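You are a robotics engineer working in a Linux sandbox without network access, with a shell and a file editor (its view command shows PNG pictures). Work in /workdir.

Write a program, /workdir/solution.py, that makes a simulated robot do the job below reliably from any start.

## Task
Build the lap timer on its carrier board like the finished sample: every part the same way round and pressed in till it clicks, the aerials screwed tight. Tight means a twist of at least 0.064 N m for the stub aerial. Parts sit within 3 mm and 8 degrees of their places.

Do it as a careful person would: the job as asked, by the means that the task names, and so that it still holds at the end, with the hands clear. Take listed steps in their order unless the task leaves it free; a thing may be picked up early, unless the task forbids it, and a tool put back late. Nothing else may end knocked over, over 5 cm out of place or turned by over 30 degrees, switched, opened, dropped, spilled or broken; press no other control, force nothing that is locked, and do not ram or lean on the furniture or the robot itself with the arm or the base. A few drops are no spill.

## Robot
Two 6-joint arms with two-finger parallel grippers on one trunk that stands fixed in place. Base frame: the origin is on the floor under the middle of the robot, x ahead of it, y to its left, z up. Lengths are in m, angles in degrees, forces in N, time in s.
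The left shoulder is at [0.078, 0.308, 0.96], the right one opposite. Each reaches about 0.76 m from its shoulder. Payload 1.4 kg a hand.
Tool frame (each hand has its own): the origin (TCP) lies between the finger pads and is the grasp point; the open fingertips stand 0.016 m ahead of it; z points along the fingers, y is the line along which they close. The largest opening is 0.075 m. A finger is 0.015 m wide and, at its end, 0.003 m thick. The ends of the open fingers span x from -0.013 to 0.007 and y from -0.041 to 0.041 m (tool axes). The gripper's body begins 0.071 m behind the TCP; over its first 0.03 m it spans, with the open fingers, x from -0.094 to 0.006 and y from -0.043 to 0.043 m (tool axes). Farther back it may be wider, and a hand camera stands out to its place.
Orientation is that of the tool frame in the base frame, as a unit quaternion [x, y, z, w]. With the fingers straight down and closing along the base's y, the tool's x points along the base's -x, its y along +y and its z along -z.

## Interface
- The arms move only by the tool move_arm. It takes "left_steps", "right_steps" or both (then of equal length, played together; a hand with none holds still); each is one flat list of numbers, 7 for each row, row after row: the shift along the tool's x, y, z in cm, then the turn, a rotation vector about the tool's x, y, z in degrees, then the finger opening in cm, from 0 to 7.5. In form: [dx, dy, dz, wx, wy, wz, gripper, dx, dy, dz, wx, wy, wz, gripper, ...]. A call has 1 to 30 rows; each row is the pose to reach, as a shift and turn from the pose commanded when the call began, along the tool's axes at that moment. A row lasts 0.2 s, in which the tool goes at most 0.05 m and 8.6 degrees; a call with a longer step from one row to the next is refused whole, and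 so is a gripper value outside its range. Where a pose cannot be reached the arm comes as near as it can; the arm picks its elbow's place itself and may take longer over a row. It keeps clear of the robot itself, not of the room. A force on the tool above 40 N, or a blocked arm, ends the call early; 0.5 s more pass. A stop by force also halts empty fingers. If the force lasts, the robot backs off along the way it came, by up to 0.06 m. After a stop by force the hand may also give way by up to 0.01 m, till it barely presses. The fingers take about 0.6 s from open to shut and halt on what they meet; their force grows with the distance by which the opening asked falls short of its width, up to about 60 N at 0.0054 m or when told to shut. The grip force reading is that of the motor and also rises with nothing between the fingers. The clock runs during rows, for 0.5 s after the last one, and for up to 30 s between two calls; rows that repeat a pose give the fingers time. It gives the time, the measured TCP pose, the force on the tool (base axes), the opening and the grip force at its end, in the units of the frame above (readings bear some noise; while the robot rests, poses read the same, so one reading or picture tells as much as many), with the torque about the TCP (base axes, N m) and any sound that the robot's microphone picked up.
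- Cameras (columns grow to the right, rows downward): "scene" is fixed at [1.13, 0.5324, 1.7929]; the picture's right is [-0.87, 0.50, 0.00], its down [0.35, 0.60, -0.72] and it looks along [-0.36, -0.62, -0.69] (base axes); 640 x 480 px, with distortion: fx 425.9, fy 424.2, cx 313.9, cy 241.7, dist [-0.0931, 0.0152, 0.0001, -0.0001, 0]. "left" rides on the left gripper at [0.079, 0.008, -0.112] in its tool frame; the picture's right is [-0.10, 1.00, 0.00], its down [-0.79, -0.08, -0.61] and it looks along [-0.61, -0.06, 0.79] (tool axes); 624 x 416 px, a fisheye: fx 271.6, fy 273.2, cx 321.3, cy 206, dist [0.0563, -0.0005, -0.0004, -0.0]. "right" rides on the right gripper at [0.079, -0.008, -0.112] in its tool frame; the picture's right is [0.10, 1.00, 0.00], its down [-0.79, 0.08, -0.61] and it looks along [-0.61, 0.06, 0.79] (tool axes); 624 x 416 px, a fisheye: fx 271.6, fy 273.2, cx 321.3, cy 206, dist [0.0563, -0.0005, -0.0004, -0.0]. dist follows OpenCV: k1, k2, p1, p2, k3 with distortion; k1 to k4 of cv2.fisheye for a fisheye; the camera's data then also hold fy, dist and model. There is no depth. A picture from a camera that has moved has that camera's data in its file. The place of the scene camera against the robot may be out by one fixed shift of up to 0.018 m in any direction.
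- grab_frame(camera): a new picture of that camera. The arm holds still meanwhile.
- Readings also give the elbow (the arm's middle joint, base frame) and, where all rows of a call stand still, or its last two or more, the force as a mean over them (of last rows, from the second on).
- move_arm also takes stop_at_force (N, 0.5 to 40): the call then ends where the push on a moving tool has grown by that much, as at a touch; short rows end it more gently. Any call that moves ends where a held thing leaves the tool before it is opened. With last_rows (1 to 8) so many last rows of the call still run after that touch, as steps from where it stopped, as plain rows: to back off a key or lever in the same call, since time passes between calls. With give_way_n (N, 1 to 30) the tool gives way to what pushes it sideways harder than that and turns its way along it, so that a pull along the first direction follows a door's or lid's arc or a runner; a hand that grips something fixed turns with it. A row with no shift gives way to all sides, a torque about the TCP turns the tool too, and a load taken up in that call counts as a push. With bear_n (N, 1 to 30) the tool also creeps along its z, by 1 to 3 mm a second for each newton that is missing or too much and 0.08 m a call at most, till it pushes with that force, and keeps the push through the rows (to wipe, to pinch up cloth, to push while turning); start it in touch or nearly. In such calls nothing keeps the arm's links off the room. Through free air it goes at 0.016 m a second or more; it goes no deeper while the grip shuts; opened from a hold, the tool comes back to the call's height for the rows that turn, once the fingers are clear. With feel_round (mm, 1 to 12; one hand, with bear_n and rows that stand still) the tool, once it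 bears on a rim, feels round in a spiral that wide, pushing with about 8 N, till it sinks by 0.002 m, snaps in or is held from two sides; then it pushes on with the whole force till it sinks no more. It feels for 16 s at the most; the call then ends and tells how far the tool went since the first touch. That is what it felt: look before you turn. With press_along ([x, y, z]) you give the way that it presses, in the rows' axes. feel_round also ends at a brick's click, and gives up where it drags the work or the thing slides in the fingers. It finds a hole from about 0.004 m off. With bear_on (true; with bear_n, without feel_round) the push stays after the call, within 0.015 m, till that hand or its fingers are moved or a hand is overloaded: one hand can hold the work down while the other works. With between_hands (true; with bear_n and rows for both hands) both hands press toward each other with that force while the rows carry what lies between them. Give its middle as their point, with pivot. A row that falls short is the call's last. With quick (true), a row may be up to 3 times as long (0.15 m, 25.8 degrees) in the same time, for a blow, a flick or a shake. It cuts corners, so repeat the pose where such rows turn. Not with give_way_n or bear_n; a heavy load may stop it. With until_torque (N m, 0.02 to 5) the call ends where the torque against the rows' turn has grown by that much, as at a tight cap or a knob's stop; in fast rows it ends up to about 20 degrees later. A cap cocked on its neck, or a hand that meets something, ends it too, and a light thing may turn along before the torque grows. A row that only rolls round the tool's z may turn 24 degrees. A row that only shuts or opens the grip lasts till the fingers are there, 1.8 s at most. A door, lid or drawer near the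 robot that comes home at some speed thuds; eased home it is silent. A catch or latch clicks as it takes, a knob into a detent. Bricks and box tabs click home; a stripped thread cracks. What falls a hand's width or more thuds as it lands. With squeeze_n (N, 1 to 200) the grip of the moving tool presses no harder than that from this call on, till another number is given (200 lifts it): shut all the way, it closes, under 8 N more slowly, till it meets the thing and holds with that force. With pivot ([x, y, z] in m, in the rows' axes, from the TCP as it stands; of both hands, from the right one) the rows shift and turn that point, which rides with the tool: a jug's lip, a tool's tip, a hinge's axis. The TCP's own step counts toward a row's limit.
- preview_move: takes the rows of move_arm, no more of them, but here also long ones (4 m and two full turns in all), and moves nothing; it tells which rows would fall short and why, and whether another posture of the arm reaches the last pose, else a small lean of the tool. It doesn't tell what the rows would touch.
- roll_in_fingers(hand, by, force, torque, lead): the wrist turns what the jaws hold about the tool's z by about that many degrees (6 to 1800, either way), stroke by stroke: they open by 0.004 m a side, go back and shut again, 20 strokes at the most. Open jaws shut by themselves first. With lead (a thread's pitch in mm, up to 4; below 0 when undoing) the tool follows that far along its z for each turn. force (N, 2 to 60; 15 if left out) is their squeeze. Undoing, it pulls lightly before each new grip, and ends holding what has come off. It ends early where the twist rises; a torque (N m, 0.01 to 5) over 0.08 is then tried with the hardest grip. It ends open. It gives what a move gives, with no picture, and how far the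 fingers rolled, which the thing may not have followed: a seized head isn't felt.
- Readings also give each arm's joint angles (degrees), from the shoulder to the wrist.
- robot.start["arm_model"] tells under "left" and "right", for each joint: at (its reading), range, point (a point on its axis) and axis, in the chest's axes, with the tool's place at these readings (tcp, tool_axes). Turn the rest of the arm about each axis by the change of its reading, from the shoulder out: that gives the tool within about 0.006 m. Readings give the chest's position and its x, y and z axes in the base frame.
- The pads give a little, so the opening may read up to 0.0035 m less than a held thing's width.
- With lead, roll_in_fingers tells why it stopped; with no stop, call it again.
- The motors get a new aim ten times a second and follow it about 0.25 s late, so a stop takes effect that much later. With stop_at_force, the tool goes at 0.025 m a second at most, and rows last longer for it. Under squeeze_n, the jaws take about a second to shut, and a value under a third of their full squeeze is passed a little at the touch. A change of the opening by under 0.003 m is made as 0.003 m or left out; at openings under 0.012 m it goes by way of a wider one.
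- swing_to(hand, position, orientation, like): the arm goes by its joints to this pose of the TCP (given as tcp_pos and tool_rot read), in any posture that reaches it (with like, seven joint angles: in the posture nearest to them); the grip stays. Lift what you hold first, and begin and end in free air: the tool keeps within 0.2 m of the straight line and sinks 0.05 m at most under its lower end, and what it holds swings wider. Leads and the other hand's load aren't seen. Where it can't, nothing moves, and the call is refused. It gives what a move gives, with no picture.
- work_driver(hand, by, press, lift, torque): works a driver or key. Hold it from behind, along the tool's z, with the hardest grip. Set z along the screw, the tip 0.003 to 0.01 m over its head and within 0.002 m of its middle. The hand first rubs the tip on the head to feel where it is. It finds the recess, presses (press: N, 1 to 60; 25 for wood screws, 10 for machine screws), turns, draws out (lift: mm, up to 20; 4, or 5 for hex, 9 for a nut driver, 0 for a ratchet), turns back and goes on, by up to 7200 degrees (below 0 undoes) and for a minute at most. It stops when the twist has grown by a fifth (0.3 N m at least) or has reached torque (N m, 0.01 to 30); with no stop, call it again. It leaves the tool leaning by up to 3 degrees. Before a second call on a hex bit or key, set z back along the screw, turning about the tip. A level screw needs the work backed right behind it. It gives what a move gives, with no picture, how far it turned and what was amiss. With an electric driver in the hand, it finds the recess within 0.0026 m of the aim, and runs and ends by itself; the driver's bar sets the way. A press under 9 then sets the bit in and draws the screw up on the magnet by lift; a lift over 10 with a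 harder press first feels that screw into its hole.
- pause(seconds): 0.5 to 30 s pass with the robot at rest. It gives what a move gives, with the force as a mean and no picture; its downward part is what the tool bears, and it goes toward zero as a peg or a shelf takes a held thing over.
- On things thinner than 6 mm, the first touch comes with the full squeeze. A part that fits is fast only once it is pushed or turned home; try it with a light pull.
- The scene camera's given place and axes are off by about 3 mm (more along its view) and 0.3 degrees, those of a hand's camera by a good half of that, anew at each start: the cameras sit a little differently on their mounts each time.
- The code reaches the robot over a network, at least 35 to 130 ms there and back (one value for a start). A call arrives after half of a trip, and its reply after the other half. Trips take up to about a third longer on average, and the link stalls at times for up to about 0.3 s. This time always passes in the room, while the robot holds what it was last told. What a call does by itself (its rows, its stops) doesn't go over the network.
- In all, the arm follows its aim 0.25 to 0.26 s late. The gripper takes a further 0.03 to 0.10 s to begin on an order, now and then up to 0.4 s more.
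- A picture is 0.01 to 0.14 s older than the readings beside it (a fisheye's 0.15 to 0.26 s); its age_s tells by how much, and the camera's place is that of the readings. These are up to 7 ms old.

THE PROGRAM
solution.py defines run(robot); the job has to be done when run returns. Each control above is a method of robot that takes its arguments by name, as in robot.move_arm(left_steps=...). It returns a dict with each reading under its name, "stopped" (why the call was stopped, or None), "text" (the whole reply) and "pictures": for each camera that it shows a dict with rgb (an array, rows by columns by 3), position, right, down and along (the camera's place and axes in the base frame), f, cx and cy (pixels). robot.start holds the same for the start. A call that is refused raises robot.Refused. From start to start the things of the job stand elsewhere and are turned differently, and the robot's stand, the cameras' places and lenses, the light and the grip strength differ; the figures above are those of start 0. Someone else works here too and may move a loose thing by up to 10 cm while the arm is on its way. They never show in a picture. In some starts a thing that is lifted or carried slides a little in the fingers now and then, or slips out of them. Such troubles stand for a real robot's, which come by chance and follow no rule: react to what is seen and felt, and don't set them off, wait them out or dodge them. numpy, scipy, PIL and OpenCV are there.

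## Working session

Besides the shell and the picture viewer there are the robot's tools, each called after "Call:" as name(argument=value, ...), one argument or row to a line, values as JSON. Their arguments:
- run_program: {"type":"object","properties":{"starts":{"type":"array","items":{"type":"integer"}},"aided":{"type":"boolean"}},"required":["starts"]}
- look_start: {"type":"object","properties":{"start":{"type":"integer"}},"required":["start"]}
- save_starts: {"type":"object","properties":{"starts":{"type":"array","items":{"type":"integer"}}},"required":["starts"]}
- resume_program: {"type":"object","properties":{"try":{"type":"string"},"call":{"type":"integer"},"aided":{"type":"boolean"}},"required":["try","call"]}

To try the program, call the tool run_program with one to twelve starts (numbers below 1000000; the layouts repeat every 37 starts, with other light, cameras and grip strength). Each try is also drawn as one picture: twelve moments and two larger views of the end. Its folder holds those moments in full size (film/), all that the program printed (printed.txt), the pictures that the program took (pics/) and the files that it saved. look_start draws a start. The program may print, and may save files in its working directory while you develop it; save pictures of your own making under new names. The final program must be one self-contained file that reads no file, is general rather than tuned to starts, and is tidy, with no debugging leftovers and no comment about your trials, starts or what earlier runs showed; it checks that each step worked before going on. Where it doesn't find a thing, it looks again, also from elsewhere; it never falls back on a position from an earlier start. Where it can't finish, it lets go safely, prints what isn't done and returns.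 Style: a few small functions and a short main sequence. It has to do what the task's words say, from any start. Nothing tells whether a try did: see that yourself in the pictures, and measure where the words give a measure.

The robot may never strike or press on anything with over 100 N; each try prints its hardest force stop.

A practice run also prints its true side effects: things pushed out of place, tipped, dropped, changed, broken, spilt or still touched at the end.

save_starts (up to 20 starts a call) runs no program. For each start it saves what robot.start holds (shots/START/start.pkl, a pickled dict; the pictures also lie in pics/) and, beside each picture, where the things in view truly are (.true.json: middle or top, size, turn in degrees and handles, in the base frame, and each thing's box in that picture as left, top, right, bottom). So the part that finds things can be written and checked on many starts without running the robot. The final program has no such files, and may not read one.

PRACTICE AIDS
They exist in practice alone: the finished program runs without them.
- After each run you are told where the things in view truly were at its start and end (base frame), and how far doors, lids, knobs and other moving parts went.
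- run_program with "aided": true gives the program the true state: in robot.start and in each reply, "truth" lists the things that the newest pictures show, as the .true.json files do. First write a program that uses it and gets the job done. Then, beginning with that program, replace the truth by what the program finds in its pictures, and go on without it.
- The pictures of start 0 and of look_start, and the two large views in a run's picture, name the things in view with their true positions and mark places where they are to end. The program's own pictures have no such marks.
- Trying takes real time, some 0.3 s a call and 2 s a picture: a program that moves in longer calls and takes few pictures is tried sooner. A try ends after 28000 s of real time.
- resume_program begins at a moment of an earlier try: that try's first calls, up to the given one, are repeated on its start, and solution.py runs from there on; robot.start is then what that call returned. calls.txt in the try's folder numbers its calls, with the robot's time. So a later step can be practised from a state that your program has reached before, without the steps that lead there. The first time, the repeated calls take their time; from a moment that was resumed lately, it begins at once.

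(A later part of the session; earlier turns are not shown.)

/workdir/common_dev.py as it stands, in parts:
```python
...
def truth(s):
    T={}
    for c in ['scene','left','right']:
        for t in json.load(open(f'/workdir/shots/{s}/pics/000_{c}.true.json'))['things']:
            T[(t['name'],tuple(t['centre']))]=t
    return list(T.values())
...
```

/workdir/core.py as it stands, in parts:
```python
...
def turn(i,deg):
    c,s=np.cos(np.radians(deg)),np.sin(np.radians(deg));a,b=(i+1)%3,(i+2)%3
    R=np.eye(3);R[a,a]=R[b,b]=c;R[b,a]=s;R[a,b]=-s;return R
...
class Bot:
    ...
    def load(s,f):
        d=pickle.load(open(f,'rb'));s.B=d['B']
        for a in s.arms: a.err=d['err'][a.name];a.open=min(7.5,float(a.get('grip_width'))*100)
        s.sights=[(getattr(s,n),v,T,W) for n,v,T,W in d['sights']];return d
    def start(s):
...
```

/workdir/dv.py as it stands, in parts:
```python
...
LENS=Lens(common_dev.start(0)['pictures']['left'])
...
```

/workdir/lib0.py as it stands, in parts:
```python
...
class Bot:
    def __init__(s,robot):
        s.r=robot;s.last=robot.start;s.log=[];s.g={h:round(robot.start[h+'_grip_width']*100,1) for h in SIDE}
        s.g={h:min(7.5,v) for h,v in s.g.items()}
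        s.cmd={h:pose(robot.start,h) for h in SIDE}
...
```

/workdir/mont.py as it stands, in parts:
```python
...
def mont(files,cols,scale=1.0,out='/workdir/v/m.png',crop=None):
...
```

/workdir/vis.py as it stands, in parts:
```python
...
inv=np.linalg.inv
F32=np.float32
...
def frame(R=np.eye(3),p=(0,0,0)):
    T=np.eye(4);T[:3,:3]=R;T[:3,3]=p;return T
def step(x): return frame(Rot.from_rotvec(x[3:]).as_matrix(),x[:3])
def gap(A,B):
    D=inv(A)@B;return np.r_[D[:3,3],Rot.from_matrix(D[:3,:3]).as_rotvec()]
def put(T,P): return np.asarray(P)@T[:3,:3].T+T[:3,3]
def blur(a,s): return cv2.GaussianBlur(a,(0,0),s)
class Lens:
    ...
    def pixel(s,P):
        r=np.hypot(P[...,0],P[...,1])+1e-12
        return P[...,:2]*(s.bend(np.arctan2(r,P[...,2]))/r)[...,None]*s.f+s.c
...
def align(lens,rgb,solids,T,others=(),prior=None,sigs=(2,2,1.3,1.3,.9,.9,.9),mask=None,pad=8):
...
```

```bash
cd /workdir && cat common_dev.py dv.py mont.py solution.py ba.py; ls runs; cat boards.json | head -c 600
```

```text
import json,pickle,numpy as np
def truth(s):
    T={}
    for c in ['scene','left','right']:
        for t in json.load(open(f'/workdir/shots/{s}/pics/000_{c}.true.json'))['things']:
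            T[(t['name'],tuple(t['centre']))]=t
    return list(T.values())
def start(s): return pickle.load(open(f'/workdir/shots/{s}/start.pkl','rb'))
import cv2
def proj(p,P):
    d=np.asarray(P,float)-np.asarray(p['position'])
    x=d@np.asarray(p['right']);y=d@np.asarray(p['down']);z=d@np.asarray(p['along'])
    k=p['dist']
    if p['model']=='fisheye':
        r=np.hypot(x,y)+1e-12;t=np.arctan2(r,z);t2=t*t
        s=t*(1+t2*(k[0]+t2*(k[1]+t2*(k[2]+t2*k[3]))))/r
        u,v=x*s,y*s
    else:
        x=x/z;y=y/z;r2=x*x+y*y;s=1+r2*(k[0]+r2*(k[1]+r2*k[4]))
        u=x*s+2*k[2]*x*y+k[3]*(r2+2*x*x);v=y*s+k[2]*(r2+2*y*y)+2*k[3]*x*y
    return np.stack([u*p['f']+p['cx'],v*p['fy']+p['cy']],-1)
def ortho(p,x0,x1,y0,y1,z,res):
    xs=np.arange(x1,x0,-res);ys=np.arange(y1,y0,-res)
    X,Y=np.meshgrid(xs,ys,indexing='ij')
    uv=proj(p,np.stack([X,Y,np.full_like(X,z)],-1)).astype(np.float32)
    return cv2.remap(np.ascontiguousarray(p['rgb'][:,:,::-1]),uv[...,0],uv[...,1],cv2.INTER_CUBIC)
from core import *
from mont import mont
import common_dev
LENS=Lens(common_dev.start(0)['pictures']['left'])
def plane_view(v,T,a0,a1,b0,b1,res,gamma=1,gridmm=10):
    """view on the plane of T's x (right) and y (up), mm"""
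    A,Bb=np.meshgrid(np.arange(a0,a1,res),np.arange(b1,b0,-res))
    uv=LENS.pixel(put(inv(v['cam'])@T,np.stack([A,Bb,0*A],-1)/1000)).astype(F32)
    im=cv2.remap(np.ascontiguousarray(v['rgb'][:,:,::-1]),uv[...,0],uv[...,1],cv2.INTER_CUBIC)
    im=(255*(im/255.)**gamma).astype(np.uint8)
    if gridmm:
        for a in range(int(np.ceil(a0/gridmm))*gridmm,int(a1),gridmm):
            for b in range(int(np.ceil(b0/gridmm))*gridmm,int(b1),gridmm):
                cv2.circle(im,(int((a-a0)/res),int((b1-b)/res)),2 if a==0 or b==0 else 1,(0,255,255) if a%50==0 and b%50==0 else (255,255,0),-1)
    return im
def zoom(v,P,half,size=300,up=(0,0,1),cam=None):
    """pinhole close-up on world point P, half-width in m"""
    C=v['cam'] if cam is None else cam;z=np.array(P)-C[:3,3];z/=np.linalg.norm(z);x=np.cross(z,up);x/=np.linalg.norm(x);y=np.cross(x,z)
    h=half*1000;return plane_view(dict(v,cam=C),frame(np.stack([x,y,-z],1),P),-h,h,-h,h,2*h/size,gridmm=0)[:size,:size]
import sys,cv2,numpy as np
def mont(files,cols,scale=1.0,out='/workdir/v/m.png',crop=None):
    ims=[]
    for f in files:
        im=cv2.imread(f) if isinstance(f,str) else f
        if crop: im=im[crop[1]:crop[3],crop[0]:crop[2]]
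        if scale!=1: im=cv2.resize(im,None,fx=scale,fy=scale,interpolation=cv2.INTER_CUBIC if scale>1 else cv2.INTER_AREA)
        im=np.ascontiguousarray(im)
        if isinstance(f,str): cv2.putText(im,f.split('/')[-1][:-4],(3,12),0,0.45,(0,255,255),1)
        ims.append(im)
    H=max(i.shape[0] for i in ims);W=max(i.shape[1] for i in ims)
    ims=[cv2.copyMakeBorder(i,0,H-i.shape[0],0,W-i.shape[1],0) for i in ims]
    while len(ims)%cols: ims.append(np.zeros_like(ims[0]))
    cv2.imwrite(out,np.vstack([np.hstack(ims[i:i+cols]) for i in range(0,len(ims),cols)]))
if __name__=='__main__':
    mont(sys.argv[3:],int(sys.argv[1]),float(sys.argv[2]))
import sys; sys.path.insert(0,'/workdir')
from core import *
def run(robot):
    b=Bot(robot);b.start();L,R=b.arms
    things=robot.start['truth']
    # finger views
    R.go(grip([.40,-.30,.84],0,0))
    for g in (7.5,5,2.5,1.3,0): R.go(R.aim,raw=True,g=g,hold=3);R.look('fing')
    L.go(grip([.42,.13,.93],-70,35))
    for yaw,pitch,roll,g in [(20,0,0,7.5),(20,0,0,2),(-70,0,0,7.5),(-70,0,0,0),(-25,0,0,4),(65,0,0,4),(110,0,0,4),(110,40,0,4),(20,40,0,4)]:
        R.go(grip([.42,-.04,.84],yaw,pitch),g=g,hold=3);L.look('other')
    R.go(grip([.38,-.3,.9],0,0),g=7.5);L.go(grip([.38,.3,.9],0,0))
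    L.go(grip([.40,.30,.84],0,0))
    for g in (5,2.5,0,7.5): L.go(L.aim,raw=True,g=g,hold=3);L.look('fing')
    b.save()
    names=set()
    extra=[dict(name='knob',centre=[.345,.29,.78])]
    for t in things:
        if t['name'] in names: continue
        names.add(t['name']);c=np.array(t['centre']);a=L if c[1]>0 else R
        az=np.degrees(np.arctan2(c[1]-.3*a.side,c[0]-.06))
        for dy,pitch,ahead in [(0,0,.03),(-85,5,.03),(85,5,.03),(40,40,.02),(-40,40,.02)]:
            p=c+rot('z',az+dy)@[ahead,0,0];p[2]=.812 if pitch<20 else .82
            T=grip(p,az+dy,pitch)
            if a.room(T)<2: print('skip',t['name'],dy);continue
            a.go(T,hold=2);a.look(t['name'])
        a.go(grip([.38,.3*a.side,.87],0,0))
    b.save()
from vis import *
def view_terms(lens,rgb,fn,g,keys,T,others,mask,sig=.9,h=.25):
    S=fn(g);roi=bounds(lens,S,T,8);C=None
    for _ in range(4): s=system(lens,rgb,[(S,T),*others],roi,sig,C,mask);C=s['C']
    m=s['m'];D=motion(lens,T,s['P'])
    Jp=-(s['gx'][:,:,None]*D[:,None,0]+s['gy'][:,:,None]*D[:,None,1]).reshape(-1,6)
    col=C[s['kind']].copy();face0=s['face']
    x0,y0,x1,y1=roi
    def img(gg):
        f=cast(lens,[(fn(gg),T),*others],roi)[0];return f
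    J=[]
    for k in keys:
        a=img({**g,k:g[k]+h});b=img({**g,k:g[k]-h})
        ch=a!=b;d=np.zeros(a.shape+(3,),F32);d[ch]=col[a[ch]]-col[b[ch]]
        J.append(blur(mean4(d),sig)[m].ravel()/(2*h))
    J=np.c_[Jp,np.array(J).T].astype(float);w=np.repeat(s['w'],3);E=s['E'][m].ravel()
    return J.T@(J*w[:,None])/54**2,J.T@(E*w)/54**2,s['w'].mean()
def refine(fn,g,keys,views,iters=3,damp=1.,pool=None,h=.25):
    """views: dicts with lens,rgb,T,others,mask,(prior,T0)"""
    g=dict(g)
    for it in range(iters):
        A=np.eye(len(keys))*damp;b=np.zeros(len(keys));st=[];ws=[]
        for v in views:
            H,r,w=view_terms(v['lens'],v['rgb'],fn,g,keys,v['T'],v.get('others',()),v.get('mask'),h=h);ws.append(w)
            W=v.get('prior',np.diag([1/.02**2]*3+[1/.1**2]*3));rp=r[:6]+(W@gap(v['T'],v['T0']) if 'T0' in v else 0)
            Hi=inv(H[:6,:6]+W);X=H[6:,:6]@Hi
            A+=H[6:,6:]-X@H[:6,6:];b+=r[6:]-X@rp;st.append((Hi,H[:6,6:],rp))
        d=np.clip(np.linalg.solve(A,b)*1.3,-1,1)
        for k,x in zip(keys,d): g[k]=round(float(g[k]+x),2)
        for v,(Hi,B,rp) in zip(views,st): v['T']=v['T']@step(Hi@(rp-B@d))
        print(it,'w',np.mean(ws).round(3),'step',np.abs(d).max().round(2),np.abs(d).mean().round(3),flush=True)
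    print({k:g[k] for k in keys})
    return g
003_start0
004_start33
005_start33
006_start33
{"0": [0.556, -0.008000000000000007], "1": [0.506, -0.014000000000000012], "2": [0.43999999999999995, -0.05399999999999999], "3": [0.494, 0.10000000000000003], "4": [0.496, 0.03600000000000003], "5": [0.498, 0.14], "6": [0.494, 0.08000000000000002], "7": [0.61, 0.038000000000000034], "8": [0.556, -0.0040000000000000036], "9": [0.44999999999999996, 0.07800000000000001], "10": [0.6, -0.006000000000000005], "11": [0.602, 0.15200000000000002], "12": [0.61, 0.03600000000000003], "13": [0.494, -0.064], "14": [0.6599999999999999, 0.04200000000000004], "15": [0.596, 0.04800000000000004], "16": [0.586,
```

View /workdir/start0/pics/000_scene.png

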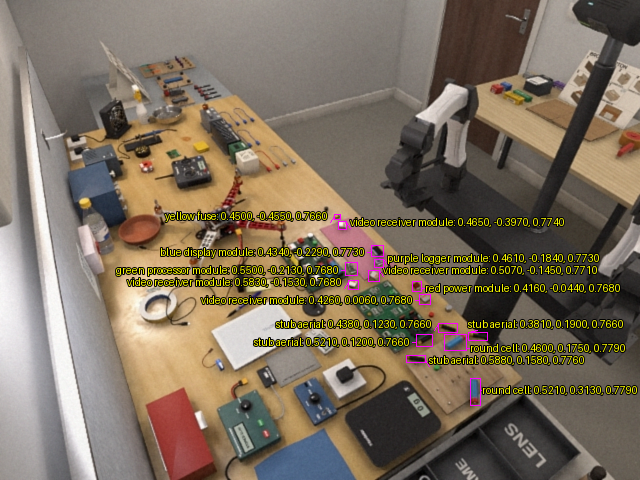

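```bash
cd /workdir && cat t5.py; tail -n 12 o0.txt o1.txt; ls runs/006_start33 runs/006_start33/film; python3 -c "
from common_dev import *
for t in truth(33): print(t)
"
```

```text
from dv import *
from pm0 import *
from ba import refine
import sys
L=pickle.load(open('runs/006_start33/log.pkl','rb'))['log']
th={}
for t in common_dev.truth(33): th.setdefault(t['name'],t)
def guesses(t,name):
    fn,g=PM[name];h=t['size'][2]*500;c=frame(p=t['centre'])
    if name=='round cell': return [c@frame(rot('z',t['yaw']+a)) for a in(90,-90)]
    if t['tilt']==90: return [c@frame(rot('z',t['yaw']+a)@rot('y',90))@frame(p=[0,0,-h/1000]) for a in(0,90,180,270)]
    if name=='round buzzer': return [c@frame(rot('z',t['yaw']),[0,0,-h/1000])]
    return [c@frame(rot('z',t['yaw']+a),[0,0,-h/1000]) for a in(0,90,180,270)]
th['video receiver module']=common_dev.truth(33)[1]
ims=[];out={}
for name in list(PM)[int(sys.argv[1])::2]:
    fn,g=PM[name];S=fn(g);t=th[name];V=[]
    views=[v for v in L if v['tag']==name] if 'video' not in name else [L[i] for i in (6,49,50,51,52,53,54,55,56,57,58)]
    for v in views:
        G=guesses(t,name)
        px=LENS.pixel(put(inv(v['cam']),t['centre']))
        if not(60<px[0]<560 and 25<px[1]<200): continue
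        c=[slide(LENS,v['rgb'],S,inv(v['cam'])@T,28) for T in G];k=int(np.argmax([x[1] for x in c]));T0=c[k][0]
        W=np.diag(1/(np.r_[3,3,3,1.5,1.5,3]/U)**2)
        T,H,s=align(LENS,v['rgb'],S,T0,prior=W,mask=M0[v['h']]);print(name,k,round(c[k][1],2),gap(T0,T)*U)
        V.append(dict(lens=LENS,rgb=v['rgb'],T=T,T0=T0,prior=W,mask=M0[v['h']]))
    fixed={'sx','sy','h','d','hw'} if name not in('stub aerial',) else {'th','d'}
    g=refine(fn,g,[k for k in g if k not in fixed],V,iters=6,damp=2);out[name]=g
    ims+=[cv2.resize(overlay(LENS,v['rgb'],fn(g),v['T']),(180,360)) for v in V[:5]]+[np.zeros((360,180,3),np.uint8)]*(5-len(V))
mont(ims,10,1,out=f'v/m{sys.argv[1]}.png')
==> o0.txt <==
stub aerial 3 0.82 [-2.21  0.18  0.72  0.28 -0.61 -1.  ]
stub aerial 1 0.78 [2.04 1.46 0.79 0.69 1.14 0.9 ]
stub aerial 1 0.82 [ 4.33  0.83 -0.94  0.95 -0.44  1.05]
stub aerial 1 0.63 [ 0.74  1.35  0.14  1.03 -1.03  4.55]
stub aerial 1 0.56 [-1.8  -0.76 -0.38  0.62  0.18  4.59]
0 w 0.496 step 0.25 0.154
1 w 0.505 step 0.17 0.129
2 w 0.512 step 0.3 0.159
3 w 0.519 step 0.29 0.152
4 w 0.522 step 0.41 0.149
5 w 0.525 step 0.36 0.155
{'nd': 11.43, 'nh': 8.15, 'h': 47.63, 'td': 7.43}

==> o1.txt <==
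round cell 0 0.79 [ 0.56  0.75 -3.98 -0.95  0.44 -0.35]
round cell 0 0.82 [ 0.69 -0.03 -2.19  1.6   1.56  0.31]
round cell 0 0.86 [-2.54 -0.13 -5.18  0.23 -0.65  0.13]
round cell 0 0.64 [-3.22  3.34 -3.07  0.02 -0.05  0.28]
round cell 0 0.52 [ 2.35  1.77 -1.97  0.82 -0.95  0.88]
0 w 0.515 step 0.21 0.14
1 w 0.525 step 0.13 0.074
2 w 0.531 step 0.08 0.034
3 w 0.534 step 0.04 0.028
4 w 0.535 step 0.03 0.021
5 w 0.536 step 0.05 0.033
{'d2': 18.11, 'r': 21.41, 'e': 31.68, 'bd': 6.92, 'be': 33.36}
runs/006_start33:
calls.txt
film
film.png
log.pkl
pics
printed.txt
solution.py

runs/006_start33/film:
00_0s.png
01_20s.png
02_40s.png
03_56s.png
04_76s.png
05_95s.png
06_115s.png
07_139s.png
08_167s.png
09_187s.png
10_221s.png
11_255s.png
{'name': 'video receiver module', 'centre': [0.314, -0.233, 0.771], 'size': [0.024, 0.028, 0.015], 'yaw': -94.0, 'tilt': 17, 'foot_top_z': [0.759, 0.782], 'box': [241, 76, 266, 105]}
{'name': 'video receiver module', 'centre': [0.358, -0.408, 0.774], 'size': [0.024, 0.028, 0.015], 'yaw': 173.0, 'tilt': 0, 'foot_top_z': [0.766, 0.781], 'box': [124, 107, 146, 132]}
{'name': 'video receiver module', 'centre': [0.287, -0.142, 0.768], 'size': [0.024, 0.028, 0.015], 'yaw': 138.0, 'tilt': 0, 'foot_top_z': [0.76, 0.775], 'box': [317, 58, 349, 91]}
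{'name': 'video receiver module', 'centre': [0.456, -0.221, 0.768], 'size': [0.024, 0.028, 0.015], 'yaw': -109.0, 'tilt': 0, 'foot_top_z': [0.76, 0.775], 'box': [254, 176, 274, 195]}
{'name': 'green processor module', 'centre': [0.317, -0.06, 0.768], 'size': [0.022, 0.048, 0.015], 'yaw': 112.0, 'tilt': 0, 'foot_top_z': [0.76, 0.775], 'box': [384, 88, 407, 129]}
{'name': 'purple logger module', 'centre': [0.339, -0.112, 0.767], 'size': [0.022, 0.024, 0.013], 'yaw': 141.0, 'tilt': 0, 'foot_top_z': [0.76, 0.773], 'box': [339, 107, 365, 132]}
{'name': 'blue display module', 'centre': [0.481, -0.159, 0.767], 'size': [0.04, 0.026, 0.014], 'yaw': -42.0, 'tilt': 0, 'foot_top_z': [0.76, 0.774], 'box': [290, 191, 320, 215]}
{'name': 'red power module', 'centre': [0.321, -0.528, 0.768], 'size': [0.02, 0.024, 0.016], 'yaw': -116.0, 'tilt': 0, 'foot_top_z': [0.76, 0.776], 'box': [62, 82, 82, 109]}
{'name': 'round buzzer', 'centre': [0.313, -0.37, 0.775], 'size': [0.016, 0.016, 0.017], 'yaw': -96.0, 'tilt': 0, 'foot_top_z': [0.766, 0.783], 'box': [141, 80, 159, 97]}
{'name': 'yellow fuse', 'centre': [0.351, -0.474, 0.766], 'size': [0.014, 0.012, 0.02], 'yaw': 56.0, 'tilt': 90, 'foot_top_z': [0.76, 0.772], 'box': [96, 103, 110, 123]}
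{'name': 'round cell', 'centre': [0.388, 0.275, 0.779], 'size': [0.065, 0.018, 0.018], 'yaw': 176.0, 'tilt': 0, 'foot_top_z': [0.77, 0.788], 'box': [547, 176, 576, 213]}
{'name': 'round cell', 'centre': [0.312, 0.124, 0.769], 'size': [0.065, 0.018, 0.018], 'yaw': -21.0, 'tilt': 0, 'foot_top_z': [0.76, 0.778], 'box': [495, 108, 541, 157]}
{'name': 'stub aerial', 'centre': [0.449, 0.167, 0.776], 'size': [0.013, 0.013, 0.05], 'yaw': 152.0, 'tilt': 90, 'foot_top_z': [0.769, 0.784], 'box': [491, 205, 510, 224]}
{'name': 'stub aerial', 'centre': [0.416, 0.173, 0.776], 'size': [0.013, 0.013, 0.05], 'yaw': 37.0, 'tilt': 90, 'foot_top_z': [0.769, 0.784], 'box': [498, 191, 526, 208]}
{'name': 'stub aerial', 'centre': [0.385, 0.182, 0.776], 'size': [0.013, 0.013, 0.05], 'yaw': 50.0, 'tilt': 90, 'foot_top_z': [0.768, 0.784], 'box': [512, 172, 541, 196]}
{'name': 'stub aerial', 'centre': [0.536, 0.223, 0.766], 'size': [0.013, 0.013, 0.05], 'yaw': -5.0, 'tilt': 90, 'foot_top_z': [0.757, 0.775], 'box': [487, 241, 509, 252]}
```

```bash
cd /workdir && cat o0.txt o1.txt | grep "^{" ; python3 -c "
from dv import *
L=pickle.load(open('runs/006_start33/log.pkl','rb'))['log']
print([(i,v['h'][0],v['tag'][:6],round(v['w']*1000)) for i,v in enumerate(L)])
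mont([L[i]['rgb'][:,:,::-1] for i in (6,8,10,1)],2,1)
"
```

```text
{'hh': 6.21, 'pt': 1.7, 'wx': 11.66, 'ww': 3.32, 'wl': 20.1, 'cx': -2.05, 'cl': 21.25, 'cw': 22.14, 'ox': 4.42, 'ol': 4.95, 'ow': 17.0}
{'hh': 6.33, 'pt': 1.37, 'wx': 9.29, 'ww': 3.31, 'wl': 18.7, 'cx': -2.16, 'cl': 16.53, 'cw': 20.78, 'ox': -2.01, 'ol': 10.97, 'ow': 13.13}
{'hh': 5.4, 'pt': 2.98, 'wx': 9.11, 'ww': 3.31, 'wl': 16.58, 'cx': -3.05, 'cl': 17.2, 'fp': 3.53, 'fw': 1.14, 'fb': 9.97}
{'px': 9.21, 'py': 11.08, 'hh': 6.84}
{'nd': 11.43, 'nh': 8.15, 'h': 47.63, 'td': 7.43}
{'hh': 5.93, 'pt': 1.84, 'wx': 19.0, 'ww': 4.15, 'wl': 16.37, 'a': 7.94, 'al': 17.74, 'b': -8.17, 'bl': 11.76, 'sh': 6.74, 'ux': -20.12, 'ul': 6.81, 'uw': 8.32, 'uh': 10.8, 'kx': 0.46, 'ks': 8.69}
{'hh': 5.81, 'pt': 2.44, 'wx': 10.58, 'ww': 3.11, 'wl': 28.47, 'cx': -2.32, 'cl': 20.0, 'cw': 38.94}
{'px': 10.12, 'py': 10.43, 'hh': 6.81, 'dd': 3.27}
{'d2': 18.11, 'r': 21.41, 'e': 31.68, 'bd': 6.92, 'be': 33.36}
[(0, 'r', 'cal', 75), (1, 'r', 'cal', 75), (2, 'r', 'cal', 75), (3, 'l', 'cal', 75), (4, 'l', 'cal', 75), (5, 'l', 'cal', 75), (6, 'r', 'fing', 75), (7, 'r', 'fing', 50), (8, 'r', 'fing', 25), (9, 'r', 'fing', 13), (10, 'r', 'fing', 0), (11, 'l', 'other', 75), (12, 'l', 'other', 75), (13, 'l', 'other', 75), (14, 'l', 'other', 75), (15, 'l', 'other', 75), (16, 'l', 'other', 75), (17, 'l', 'other', 75), (18, 'l', 'other', 75), (19, 'l', 'other', 75), (20, 'l', 'fing', 50), (21, 'l', 'fing', 25), (22, 'l', 'fing', 0), (23, 'l', 'fing', 75), (24, 'r', 'video ', 75), (25, 'r', 'video ', 75), (26, 'r', 'video ', 75), (27, 'r', 'video ', 75), (28, 'r', 'video ', 75), (29, 'r', 'green ', 75), (30, 'r', 'green ', 75), (31, 'r', 'green ', 75), (32, 'r', 'green ', 75), (33, 'r', 'green ', 75), (34, 'r', 'purple', 75), (35, 'r', 'purple',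 75), (36, 'r', 'purple', 75), (37, 'r', 'purple', 75), (38, 'r', 'purple', 75), (39, 'r', 'blue d', 75), (40, 'r', 'blue d', 75), (41, 'r', 'blue d', 75), (42, 'r', 'blue d', 75), (43, 'r', 'blue d', 75), (44, 'r', 'red po', 75), (45, 'r', 'red po', 75), (46, 'r', 'red po', 75), (47, 'r', 'red po', 75), (48, 'r', 'red po', 75), (49, 'r', 'round ', 75), (50, 'r', 'round ', 75), (51, 'r', 'round ', 75), (52, 'r', 'round ', 75), (53, 'r', 'round ', 75), (54, 'r', 'yellow', 75), (55, 'r', 'yellow', 75), (56, 'r', 'yellow', 75), (57, 'r', 'yellow', 75), (58, 'r', 'yellow', 75), (59, 'l', 'round ', 75), (60, 'l', 'round ', 75), (61, 'l', 'round ', 75), (62, 'l', 'round ', 75), (63, 'l', 'round ', 75), (64, 'l', 'stub a', 75), (65, 'l', 'stub a', 75), (66, 'l', 'stub a', 75), (67, 'l', 'stub a', 75), (68, 'l', 'stub a', 75)]
```

View /workdir/v/m.png

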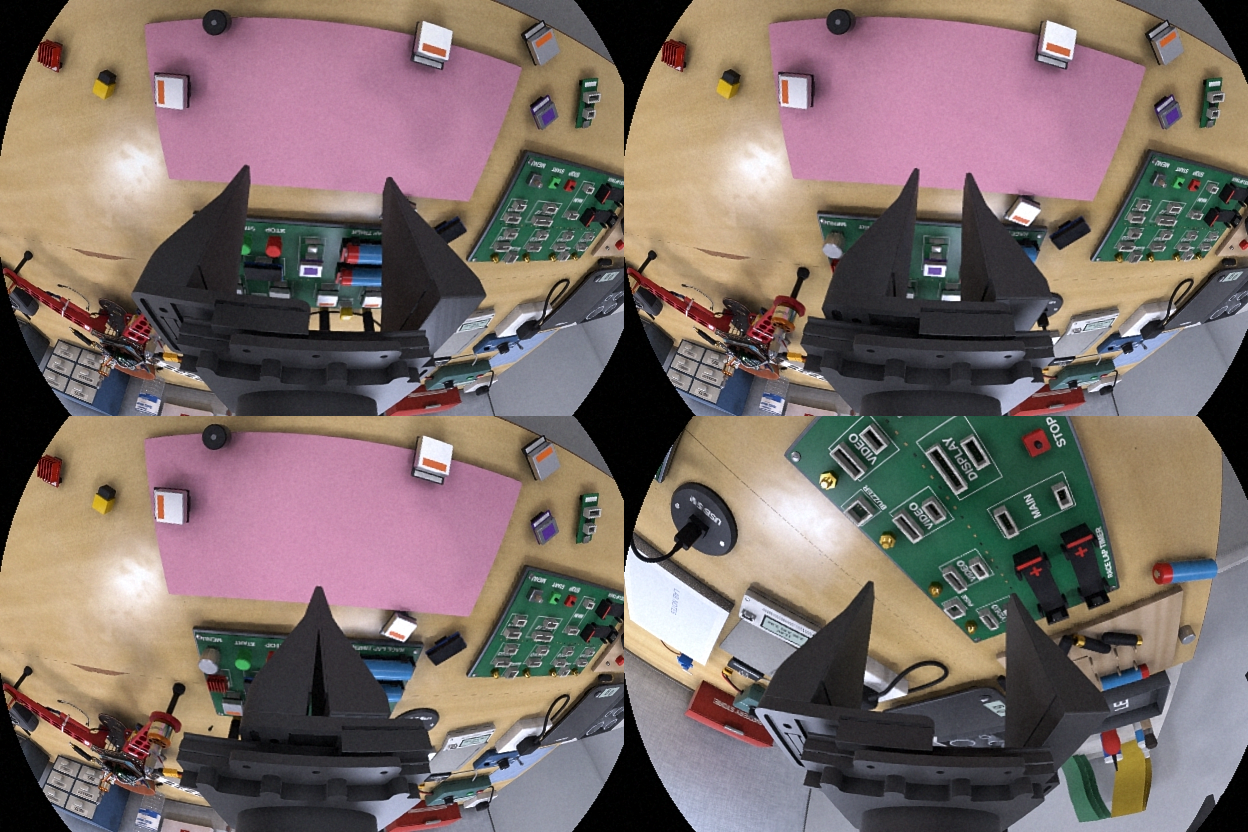

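```bash
cd /workdir && cat > t6.py <<'E'
from dv import *
from scipy.spatial import ConvexHull
D=pickle.load(open('runs/006_start33/log.pkl','rb'));L=D['log']
print(D['err'])
def mount0(side): return frame(turn(2,90+side*5.6)@turn(0,-37.75),[.0789,.0077*side,-.1123])
SEC=[(16,5,-6,1.3),(0,6,-19,4.5),(-20,7,-37,10.5),(-38,7,-55,19),(-48,7,-95,23),(-71,7,-95,26)]
ims=[]
for i in (6,8,23,21):
    v=L[i];side=1 if v['h']=='left' else -1;M=mount0(side)@step(D['err'][v['h']][6:12]/U)
    k=3;im=cv2.resize(v['rgb'][:,:,::-1],None,fx=k,fy=k,interpolation=cv2.INTER_CUBIC);im=(255*(im/255.)**.6).astype(np.uint8)
    for s in(1,-1):
        P=np.array([[[a,s*(v['w']*500+t0),z] for a,t0 in((xf,0),(xf,t),(xb,t),(xb,0))] for z,xf,xb,t in SEC])/1000
        px=((LENS.pixel(put(inv(M),P))+.5)*k-.5).round().astype(np.int32)
        for r in px: cv2.polylines(im,[r],True,(0,255,255),1)
        for j in range(4): cv2.polylines(im,[np.ascontiguousarray(px[:,j])],False,(0,255,0),1)
    ims.append(im[150*k:340*k,(120 if v['w']>.05 else 190)*k:(500 if v['w']>.05 else 450)*k])
mont(ims,2,.75)
E
python3 t6.py
```

```text
{'left': array([-0.8 ,  0.85, -0.97, -1.02, -0.59, -2.83,  0.45, -1.33, -2.88,  0.06,  0.05,  0.03, -0.  , -0.01, -0.08, -0.11,  0.  , -0.  ]), 'right': array([ 1.37,  0.78, -1.04, -2.14,  3.16,  0.02,  0.26, -0.8 , -1.57,  0.  , -0.05, -0.05,  0.  , -0.05, -0.08,  0.01,  0.  ,  0.  ])}
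```

View /workdir/v/m.png

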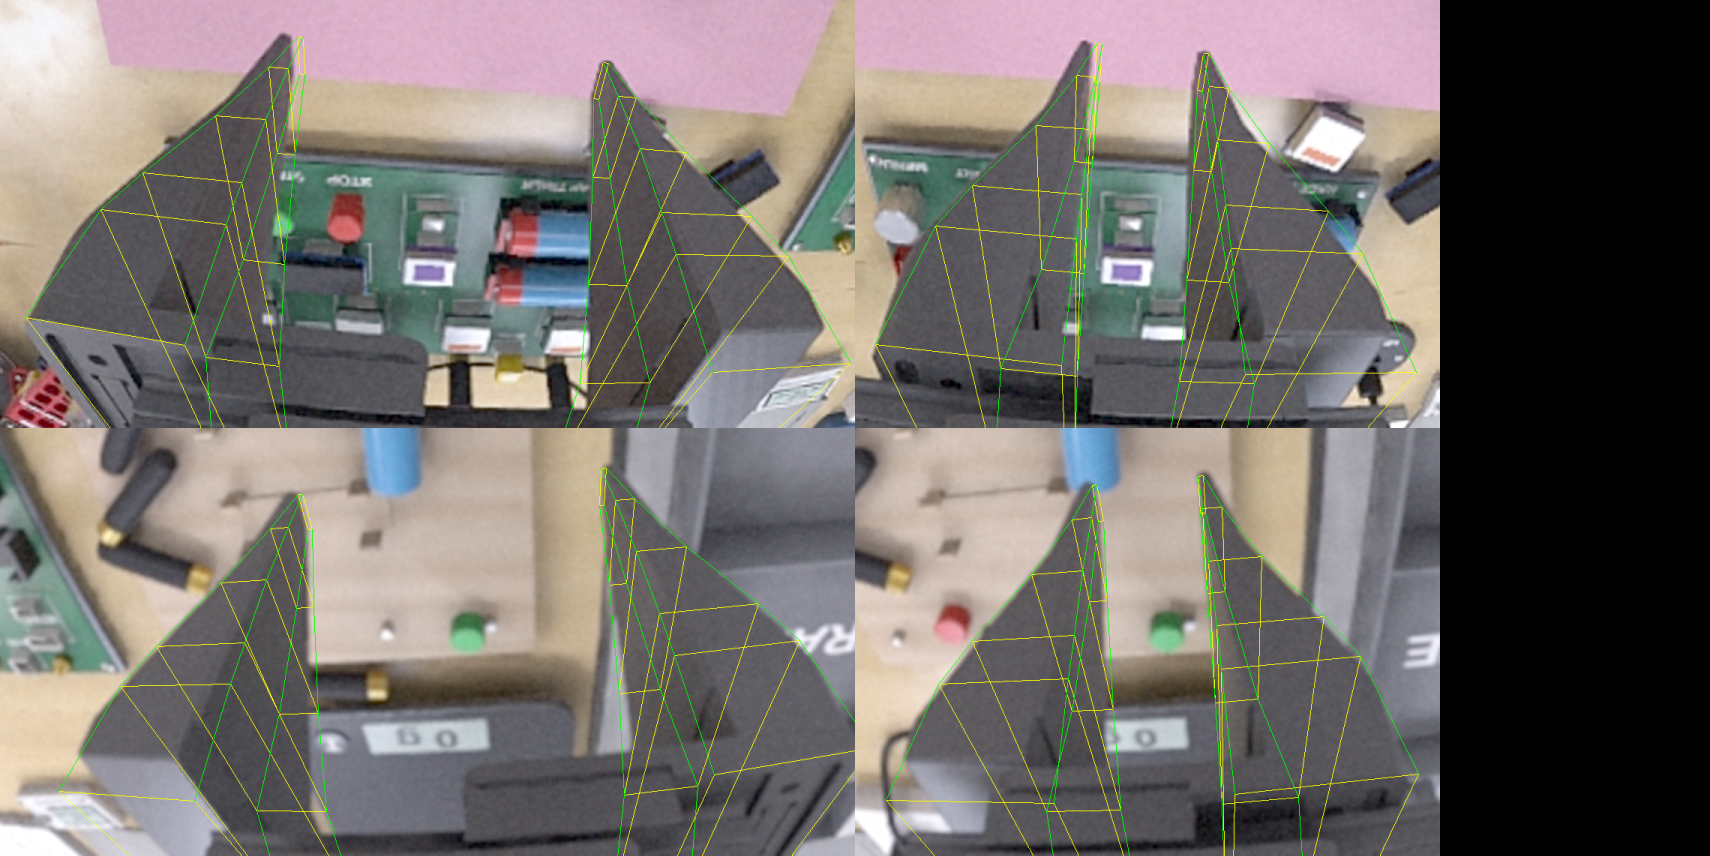

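```bash
cd /workdir && cat >> vis.py <<'E'
def hull(P,colour):
    from scipy.spatial import ConvexHull
    P=np.array(P,float)/1000;e=np.unique(ConvexHull(P).equations.round(6),axis=0)
    return e[:,:3],-e[:,3],P,np.array([colour]*len(e),F32)
E
cat > t7.py <<'E'
from dv import *
from ba import refine
D=pickle.load(open('runs/006_start33/log.pkl','rb'));L=D['log']
def mount0(side): return frame(turn(2,90+side*5.6)@turn(0,-37.75),[.0789,.0077*side,-.1123])
SEC=[(16,5,-6,1.3),(8,5.5,-12.5,2.9),(0,6,-19,4.5),(-15,6.7,-32.5,8.5),(-38,7,-55,19)]
def finger(s,w):
    R=[[[a,s*(w*500+t0),z] for a,t0 in((xf,0),(xf,t),(xb,t),(xb,0))] for z,xf,xb,t in SEC]
    return [hull(a+b,(40,38,40)) for a,b in zip(R,R[1:])]
def fit(rgb,side,w):
    out=[]
    for s in(1,-1):
        T0=inv(mount0(side));m=np.zeros((416,624),bool);m[:int(LENS.pixel(put(T0,[.006,s*w/2,-.03]))[1])]=1
        zc=put(T0,[0,0,0]);zc/=np.linalg.norm(zc);d=T0[:3,:3].T@zc
        W=np.zeros((6,6));W[:3,:3]=np.eye(3)/.005**2+np.outer(d,d)/1e-5**2;W[3:,3:]=np.eye(3)/1e-4**2
        T,H,r=align(LENS,rgb,finger(s,w),T0,[(finger(-s,w),T0)],prior=W,mask=m,sigs=(3,3,2,2,1.3,1.3,.9,.9),pad=14)
        x=gap(T0,T)[:3]*1e3;out+=[x[1],np.cross(d,[0,1,0])@x,r['w'].mean()]
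    return np.array(out)
for i in (0,1,2,6,7,8,9,3,4,5,20,21,23): v=L[i];print(i,v['h'],v['w'],fit(v['rgb'],1 if v['h']=='left' else -1,v['w']))
for h,side in(('left',1),('right',-1)):
    A=[]
    for s in range(0,37,2):
        st=common_dev.start(s);a=fit(st['pictures'][h]['rgb'],side,st[h+'_grip_width']);A.append(a);print(h,s,st[h+'_grip_width'],a,round(a[0]-a[3],2))
    print(np.median(A,0),np.std(A,0))
E
python3 t7.py
```

```text
0 right 0.075 [-1.28  0.17  0.21  1.1  -1.12  0.16]
1 right 0.075 [-1.45  0.45  0.44 -2.58  1.78  0.43]
2 right 0.075 [-1.26  0.12  0.23 -0.92 -0.37  0.14]
6 right 0.075 [-1.06 -0.31  0.28 -0.7   0.15  0.18]
7 right 0.05 [-1.3  -0.69  0.25 -1.57  0.77  0.21]
8 right 0.025 [-1.45 -0.68  0.23 -2.21  1.52  0.36]
9 right 0.013 [-1.56 -0.83  0.24 -2.14  1.38  0.31]
3 left 0.075 [-0.77  1.31  0.41 -1.46  0.89  0.4 ]
4 left 0.075 [-0.74  0.33  0.29 -1.42  2.29  0.45]
5 left 0.075 [-0.63  0.53  0.45 -1.43  0.93  0.34]
20 left 0.05 [-0.68  0.3   0.49 -1.38  2.05  0.3 ]
21 left 0.025 [-0.75  0.4   0.37 -1.32  2.41  0.57]
23 left 0.075 [-0.73  1.38  0.5  -1.42  0.75  0.41]
left 0 0.0751 [-2.08 -0.84  0.39 -1.4   0.94  0.42] -0.67
left 2 0.0749 [ 0.52 -0.81  0.56 -0.79 -0.43  0.31] 1.31
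left 4 0.075 [-1.64 -1.33  0.19 -1.5   0.42  0.27] -0.14
left 6 0.0749 [-1.34 -0.81  0.38 -1.85  0.9   0.48] 0.51
left 8 0.0749 [-0.31  0.22  0.29 -1.75  0.93  0.16] 1.43
left 10 0.075 [ 0.96  0.5   0.23  3.07 -1.64  0.2 ] -2.11
left 12 0.075 [-0.45 -0.8   0.27  0.43 -2.11  0.3 ] -0.88
left 14 0.075 [ 2.28  0.49  0.42  0.22 -1.27  0.4 ] 2.06
left 16 0.075 [-0.47  0.96  0.46  1.17 -1.26  0.14] -1.64
left 18 0.075 [-1.38 -3.2   0.26 -1.78  1.1   0.43] 0.4
left 20 0.075 [-0.15 -0.96  0.37  0.17 -0.75  0.35] -0.32
left 22 0.0751 [-1.95 -1.97  0.32 -1.62  0.11  0.3 ] -0.33
left 24 0.0749 [-0.71 -0.48  0.27 -2.52  2.07  0.39] 1.8
left 26 0.075 [ 0.54 -0.42  0.33 -1.08  1.82  0.41] 1.62
left 28 0.075 [1.79 1.42 0.53 0.03 0.07 0.37] 1.76
left 30 0.0751 [ 0.97  0.03  0.38 -0.18 -0.28  0.18] 1.15
left 32 0.075 [ 0.85  0.15  0.39 -0.25  0.51  0.5 ] 1.1
left 34 0.075 [-0.26 -0.89  0.1   2.33 -2.92  0.12] -2.59
left 36 0.0749 [-0.9  -1.55  0.3   2.74 -3.44  0.24] -3.64
[-0.31 -0.8   0.33 -0.25  0.07  0.31] [1.2  1.05 0.11 1.58 1.48 0.11]
right 0 0.0751 [-1.43 -1.27  0.42 -2.32  0.75  0.5 ] 0.9
right 2 0.0749 [-0.4  -0.3   0.24 -0.91  0.49  0.35] 0.51
right 4 0.075 [-0.88 -0.98  0.4  -1.16  0.53  0.42] 0.29
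right 6 0.0749 [ 0.27 -0.4   0.39 -2.19  0.83  0.41] 2.45
right 8 0.0749 [-0.91 -0.56  0.29 -1.28  0.83  0.38] 0.37
right 10 0.075 [-1.11 -2.01  0.18 -1.04  3.17  0.59] -0.07
right 12 0.075 [-0.06  0.94  0.47 -0.66  1.1   0.37] 0.59
right 14 0.075 [ 1.02 -0.12  0.5  -0.64  0.1   0.5 ] 1.66
right 16 0.075 [ 1.04 -1.09  0.49 -0.62 -0.97  0.44] 1.66
right 18 0.075 [2.99 1.83 0.29 0.77 0.4  0.2 ] 2.22
right 20 0.075 [ 0.65  0.61  0.33 -0.72  1.55  0.47] 1.37
right 22 0.0751 [ 0.03  1.11  0.35 -0.57  1.26  0.46] 0.6
right 24 0.0749 [-2.   -1.64  0.15 -1.1   0.93  0.41] -0.89
right 26 0.075 [ 0.17 -1.49  0.32 -0.81 -0.66  0.42] 0.97
right 28 0.075 [-0.66 -1.86  0.4  -0.19 -0.47  0.49] -0.47
right 30 0.0751 [-1.49 -0.63  0.27 -1.01  0.01  0.16] -0.48
right 32 0.075 [ 1.35  1.82  0.56 -0.49  1.91  0.54] 1.84
right 34 0.075 [-0.89 -0.12  0.41 -0.6  -0.88  0.36] -0.29
right 36 0.0749 [-1.47 -1.36  0.26 -0.82  0.59  0.42] -0.66
[-0.4  -0.56  0.35 -0.81  0.59  0.42] [1.2  1.15 0.11 0.64 0.98 0.1 ]
```

```bash
cd /workdir && cat > t7.py <<'E'
from dv import *
from scipy.ndimage import map_coordinates
D=pickle.load(open('runs/006_start33/log.pkl','rb'));L=D['log']
def mount0(side): return frame(turn(2,90+side*5.6)@turn(0,-37.75),[.0789,.0077*side,-.1123])
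zo=np.arange(14,-37,-2.);zi=np.arange(14,-7,-2.)
SEC=np.array([(16,5,-6,1.3),(8,5.5,-12.5,2.9),(0,6,-19,4.5),(-15,6.7,-32.5,8.5),(-38,7,-55,19)])[::-1]
T_=np.interp(zo,SEC[:,0],SEC[:,3]);XB=np.interp(zi,SEC[:,0],SEC[:,2]);YB=0*zi
def edges(rgb,side,w):
    G=blur(rgb.astype(F32).mean(2),.7);M=inv(mount0(side));out=[]
    for s in(1,-1):
        for P,sg in((np.c_[np.interp(zo,SEC[:,0],SEC[:,1]),s*(w*500+T_),zo],s),(np.c_[XB,s*(w*500+YB),zi],-s)):
            P=P/1000;u=LENS.pixel(put(M,P));t=np.gradient(u,axis=0);n=t[:,::-1]*[1,-1];n/=np.linalg.norm(n,axis=1,keepdims=True);n*=np.sign(n[:,:1])*sg
            k=np.arange(-8,8.01,.1);Q=u[:,None]+n[:,None]*k[:,None];pr=map_coordinates(G,[Q[...,1],Q[...,0]],order=3)
            g=(pr[:,10:]-pr[:,:-10])*(np.minimum.accumulate(pr,1)[:,:-10]<70)/(pr[:,:-10]+20);d=k[5:-5][g.argmax(1)]
            J=np.stack([((LENS.pixel(put(M,P)-e)-u)*n).sum(1)*10 for e in np.eye(3)*1e-4],1)
            Jy=((LENS.pixel(put(M,P+[0,s*1e-4,0]))-u)*n).sum(1)*10
            out.append(np.c_[d,np.minimum(g.max(1),.4),J,Jy])
    A=np.concatenate(out);x=least_squares(lambda x:np.r_[(A[:,2:5]@x-A[:,0])*A[:,1]/.4,x*.15],np.zeros(3),loss='cauchy',f_scale=.4).x
    return x,(A[:,0]-A[:,2:5]@x)/A[:,5],A[:,1]
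S=[common_dev.start(s) for s in range(37)]
for it in range(3):
    X=[];Rr=[]
    for h,side in(('left',1),('right',-1)):
        for st in S: x,r,w=edges(st['pictures'][h]['rgb'],side,.075);X.append(x);r[w<.25]=np.nan;Rr.append(r)
    X=np.array(X);Rr=np.array(Rr);print('mean',X[:37].mean(0),X[37:].mean(0),'sd',X.std(0))
    n=len(zo)+len(zi)
    if it==2:
        for a in(Rr[:37],Rr[37:]): print(np.nanmedian(a,0).reshape(2,n))
    m=np.nanmedian(Rr.reshape(-1,n),0);T_=T_+m[:len(zo)];YB=YB+m[len(zo):]
print(np.c_[zo,T_].T,np.c_[zi,YB].T,np.nanmedian(abs(Rr)))
for i in (0,1,2,6,24,30,40,3,4,5,23,60,65): v=L[i];print(i,v['h'],v['w'],edges(v['rgb'],1 if v['h']=='left' else -1,v['w'])[0])
E
python3 t7.py
```

```text
mean [ 0.57 -1.87  2.81] [ 0.44 -1.69  3.52] sd [1.12 1.24 2.7 ]
mean [ 0.62 -1.98  2.47] [ 0.45 -1.61  2.63] sd [1.13 1.07 1.97]
mean [ 0.61 -1.96  2.41] [ 0.45 -1.61  2.64] sd [1.12 1.08 1.95]
[[-0.3  -0.25 -0.11 -0.02 -0.05 -0.02 -0.11 -0.13 -0.08  0.    0.01  0.1   0.12  0.09  0.04 -0.11 -0.03  0.07  0.04  0.05  0.11  0.1   0.02  0.11  0.18  0.15 -0.05
  -0.02 -0.01 -0.03 -0.06  0.    0.04  0.01  0.   -0.03  0.05]
 [-0.03 -0.03  0.05  0.16  0.15  0.21  0.05 -0.14 -0.06  0.05  0.01  0.06  0.21  0.17  0.   -0.23 -0.16 -0.08 -0.12 -0.15 -0.07 -0.09 -0.17 -0.11 -0.09 -0.09  0.09
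  -0.01  0.04  0.04  0.01  0.02  0.06  0.06  0.03  0.05  0.  ]]
[[-0.07 -0.03  0.02  0.08  0.08  0.07  0.   -0.09 -0.01  0.05 -0.    0.06  0.15  0.2   0.04 -0.12 -0.04  0.08  0.09  0.08  0.19  0.07  0.06  0.09  0.1   0.02 -0.04
  -0.06 -0.09 -0.05 -0.06 -0.05 -0.09 -0.04 -0.04 -0.05 -0.07]
 [-0.24 -0.23 -0.14 -0.05 -0.04 -0.02 -0.1  -0.22 -0.15 -0.03 -0.05  0.05  0.2   0.11  0.03 -0.16 -0.14 -0.04 -0.06 -0.07  0.03  0.02 -0.05  0.    0.05  0.    0.1
   0.07  0.12  0.1   0.1   0.1   0.11  0.1   0.1   0.11  0.11]]
[[ 14.    12.    10.     8.     6.     4.     2.     0.    -2.    -4.    -6.    -8.   -10.   -12.   -14.   -16.   -18.   -20.   -22.   -24.   -26.   -28.   -30.
  -32.   -34.   -36.  ]
 [  3.74   4.01   4.24   4.54   4.81   5.13   5.38   5.53   5.75   6.11   6.42   6.74   7.26   7.85   8.53   9.18   9.94  10.81  11.66  12.41  13.25  14.11  14.87
   15.67  16.54  17.35]] [[14.   12.   10.    8.    6.    4.    2.    0.   -2.   -4.   -6.  ]
 [ 0.1   0.04  0.03 -0.01 -0.05 -0.07 -0.03  0.05  0.15  0.26  0.41]] 0.0957593861867004
0 right 0.075 [ 1.97 -2.33  3.17]
1 right 0.075 [ 2.03 -2.39  3.35]
2 right 0.075 [ 2.01 -2.44  3.37]
6 right 0.075 [ 1.97 -2.47  3.59]
24 right 0.075 [ 1.99 -2.41  3.44]
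30 right 0.075 [ 1.99 -2.47  3.57]
40 right 0.075 [ 1.91 -2.43  3.57]
3 left 0.075 [ 0.85 -3.24  2.28]
4 left 0.075 [ 0.81 -3.32  2.34]
5 left 0.075 [ 0.87 -3.48  2.5 ]
23 left 0.075 [ 0.84 -3.38  2.63]
60 left 0.075 [ 0.81 -3.3   2.31]
65 left 0.075 [ 0.73 -3.45  2.91]
```

```bash
cd /workdir && sed -i 's|return x,(A\[:,0\]-A\[:,2:5\]@x)/A\[:,5\],A\[:,1\]|return x,(A[:,0]-A[:,2:5]@(x-MEAN))/A[:,5],A[:,1]|; s|^S=\[common|MEAN=np.zeros(3);S=[common|; s|    n=len(zo)+len(zi)|    n=len(zo)+len(zi);MEAN=X.mean(0)*[0,1,1]|; s|range(3):$|range(7):|; s|it==2|it==9|' t7.py && python3 t7.py
```

```text
mean [ 0.57 -1.87  2.81] [ 0.44 -1.69  3.52] sd [1.12 1.24 2.7 ]
mean [ 0.62 -1.98  2.47] [ 0.45 -1.61  2.63] sd [1.13 1.07 1.97]
mean [ 0.63 -0.23 -0.59] [ 0.42  0.18 -0.52] sd [1.12 1.09 1.91]
mean [ 0.63  1.46 -2.81] [ 0.39  1.95 -2.95] sd [1.11 1.1  1.92]
mean [ 0.63  1.5  -2.31] [ 0.39  2.01 -2.49] sd [1.1  1.1  1.92]
mean [ 0.62 -0.12  0.39] [0.42 0.31 0.41] sd [1.11 1.09 1.92]
mean [ 0.62 -1.78  2.61] [ 0.44 -1.45  2.86] sd [1.12 1.08 1.95]
[[ 14.    12.    10.     8.     6.     4.     2.     0.    -2.    -4.    -6.    -8.   -10.   -12.   -14.   -16.   -18.   -20.   -22.   -24.   -26.   -28.   -30.
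  -32.   -34.   -36.  ]
 [  3.82   4.08   4.27   4.55   4.84   5.11   5.35   5.56   5.82   6.15   6.45   6.66   7.09   7.79   8.6    9.31  10.04  10.83  11.64  12.42  13.24  14.08  14.89
   15.69  16.47  17.23]] [[14.   12.   10.    8.    6.    4.    2.    0.   -2.   -4.   -6.  ]
 [ 0.15  0.09  0.07  0.03  0.   -0.01  0.02  0.07  0.19  0.31  0.47]] 0.2143299041765898
0 right 0.075 [ 1.96 -2.26  2.93]
1 right 0.075 [ 2.   -2.37  3.2 ]
2 right 0.075 [ 2.   -2.4   3.21]
6 right 0.075 [ 1.96 -2.43  3.39]
24 right 0.075 [ 1.98 -2.35  3.21]
30 right 0.075 [ 1.98 -2.42  3.36]
40 right 0.075 [ 1.92 -2.38  3.34]
3 left 0.075 [ 0.85 -3.15  2.  ]
4 left 0.075 [ 0.81 -3.28  2.15]
5 left 0.075 [ 0.87 -3.44  2.28]
23 left 0.075 [ 0.84 -3.35  2.49]
60 left 0.075 [ 0.81 -3.26  2.12]
65 left 0.075 [ 0.73 -3.42  2.74]
```

```bash
cd /workdir && sed -i 's|range(7):$|range(2):|; s|MEAN=X.mean(0)\*\[0,1,1\]|MEAN=X.mean(0)*[0,1,.8]|' t7.py && python3 t7.py; cat > t8.py <<'E'
from dv import *
D=pickle.load(open('runs/006_start33/log.pkl','rb'));L=D['log']
ims=[]
for i in (21,23,59,60,61,62,63,64,65,66,67,68): ims.append(L[i]['rgb'][:230,:,::-1].copy());cv2.putText(ims[-1],str(i),(5,20),0,.7,(0,255,255),2)
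mont(ims,3,.8)
E
python3 t8.py
```

```text
mean [ 0.57 -1.87  2.81] [ 0.44 -1.69  3.52] sd [1.12 1.24 2.7 ]
mean [ 0.62 -1.98  2.47] [ 0.45 -1.61  2.63] sd [1.13 1.07 1.97]
[[ 14.    12.    10.     8.     6.     4.     2.     0.    -2.    -4.    -6.    -8.   -10.   -12.   -14.   -16.   -18.   -20.   -22.   -24.   -26.   -28.   -30.
  -32.   -34.   -36.  ]
 [  3.3    3.61   3.87   4.15   4.39   4.67   4.89   5.13   5.4    5.69   5.99   6.25   6.53   6.86   7.32   8.03   8.85   9.67  10.51  11.33  12.11  12.92  13.75
   14.57  15.36  16.15]] [[14.   12.   10.    8.    6.    4.    2.    0.   -2.   -4.   -6.  ]
 [ 0.63  0.58  0.56  0.54  0.5   0.47  0.43  0.47  0.6   0.7   0.82]] 0.6842258846321313
0 right 0.075 [ 1.94 -0.61  0.76]
1 right 0.075 [ 1.95 -0.63  0.89]
2 right 0.075 [ 1.96 -0.7   0.87]
6 right 0.075 [ 1.94 -0.69  1.07]
24 right 0.075 [ 1.95 -0.6   0.86]
30 right 0.075 [ 1.94 -0.64  0.94]
40 right 0.075 [ 1.92 -0.55  0.74]
3 left 0.075 [ 0.81 -1.73  0.27]
4 left 0.075 [ 0.87 -1.55 -0.16]
5 left 0.075 [ 0.87 -1.88  0.24]
23 left 0.075 [ 0.89 -1.71  0.34]
60 left 0.075 [ 0.81 -1.55 -0.18]
65 left 0.075 [ 0.74 -1.82  0.65]
```

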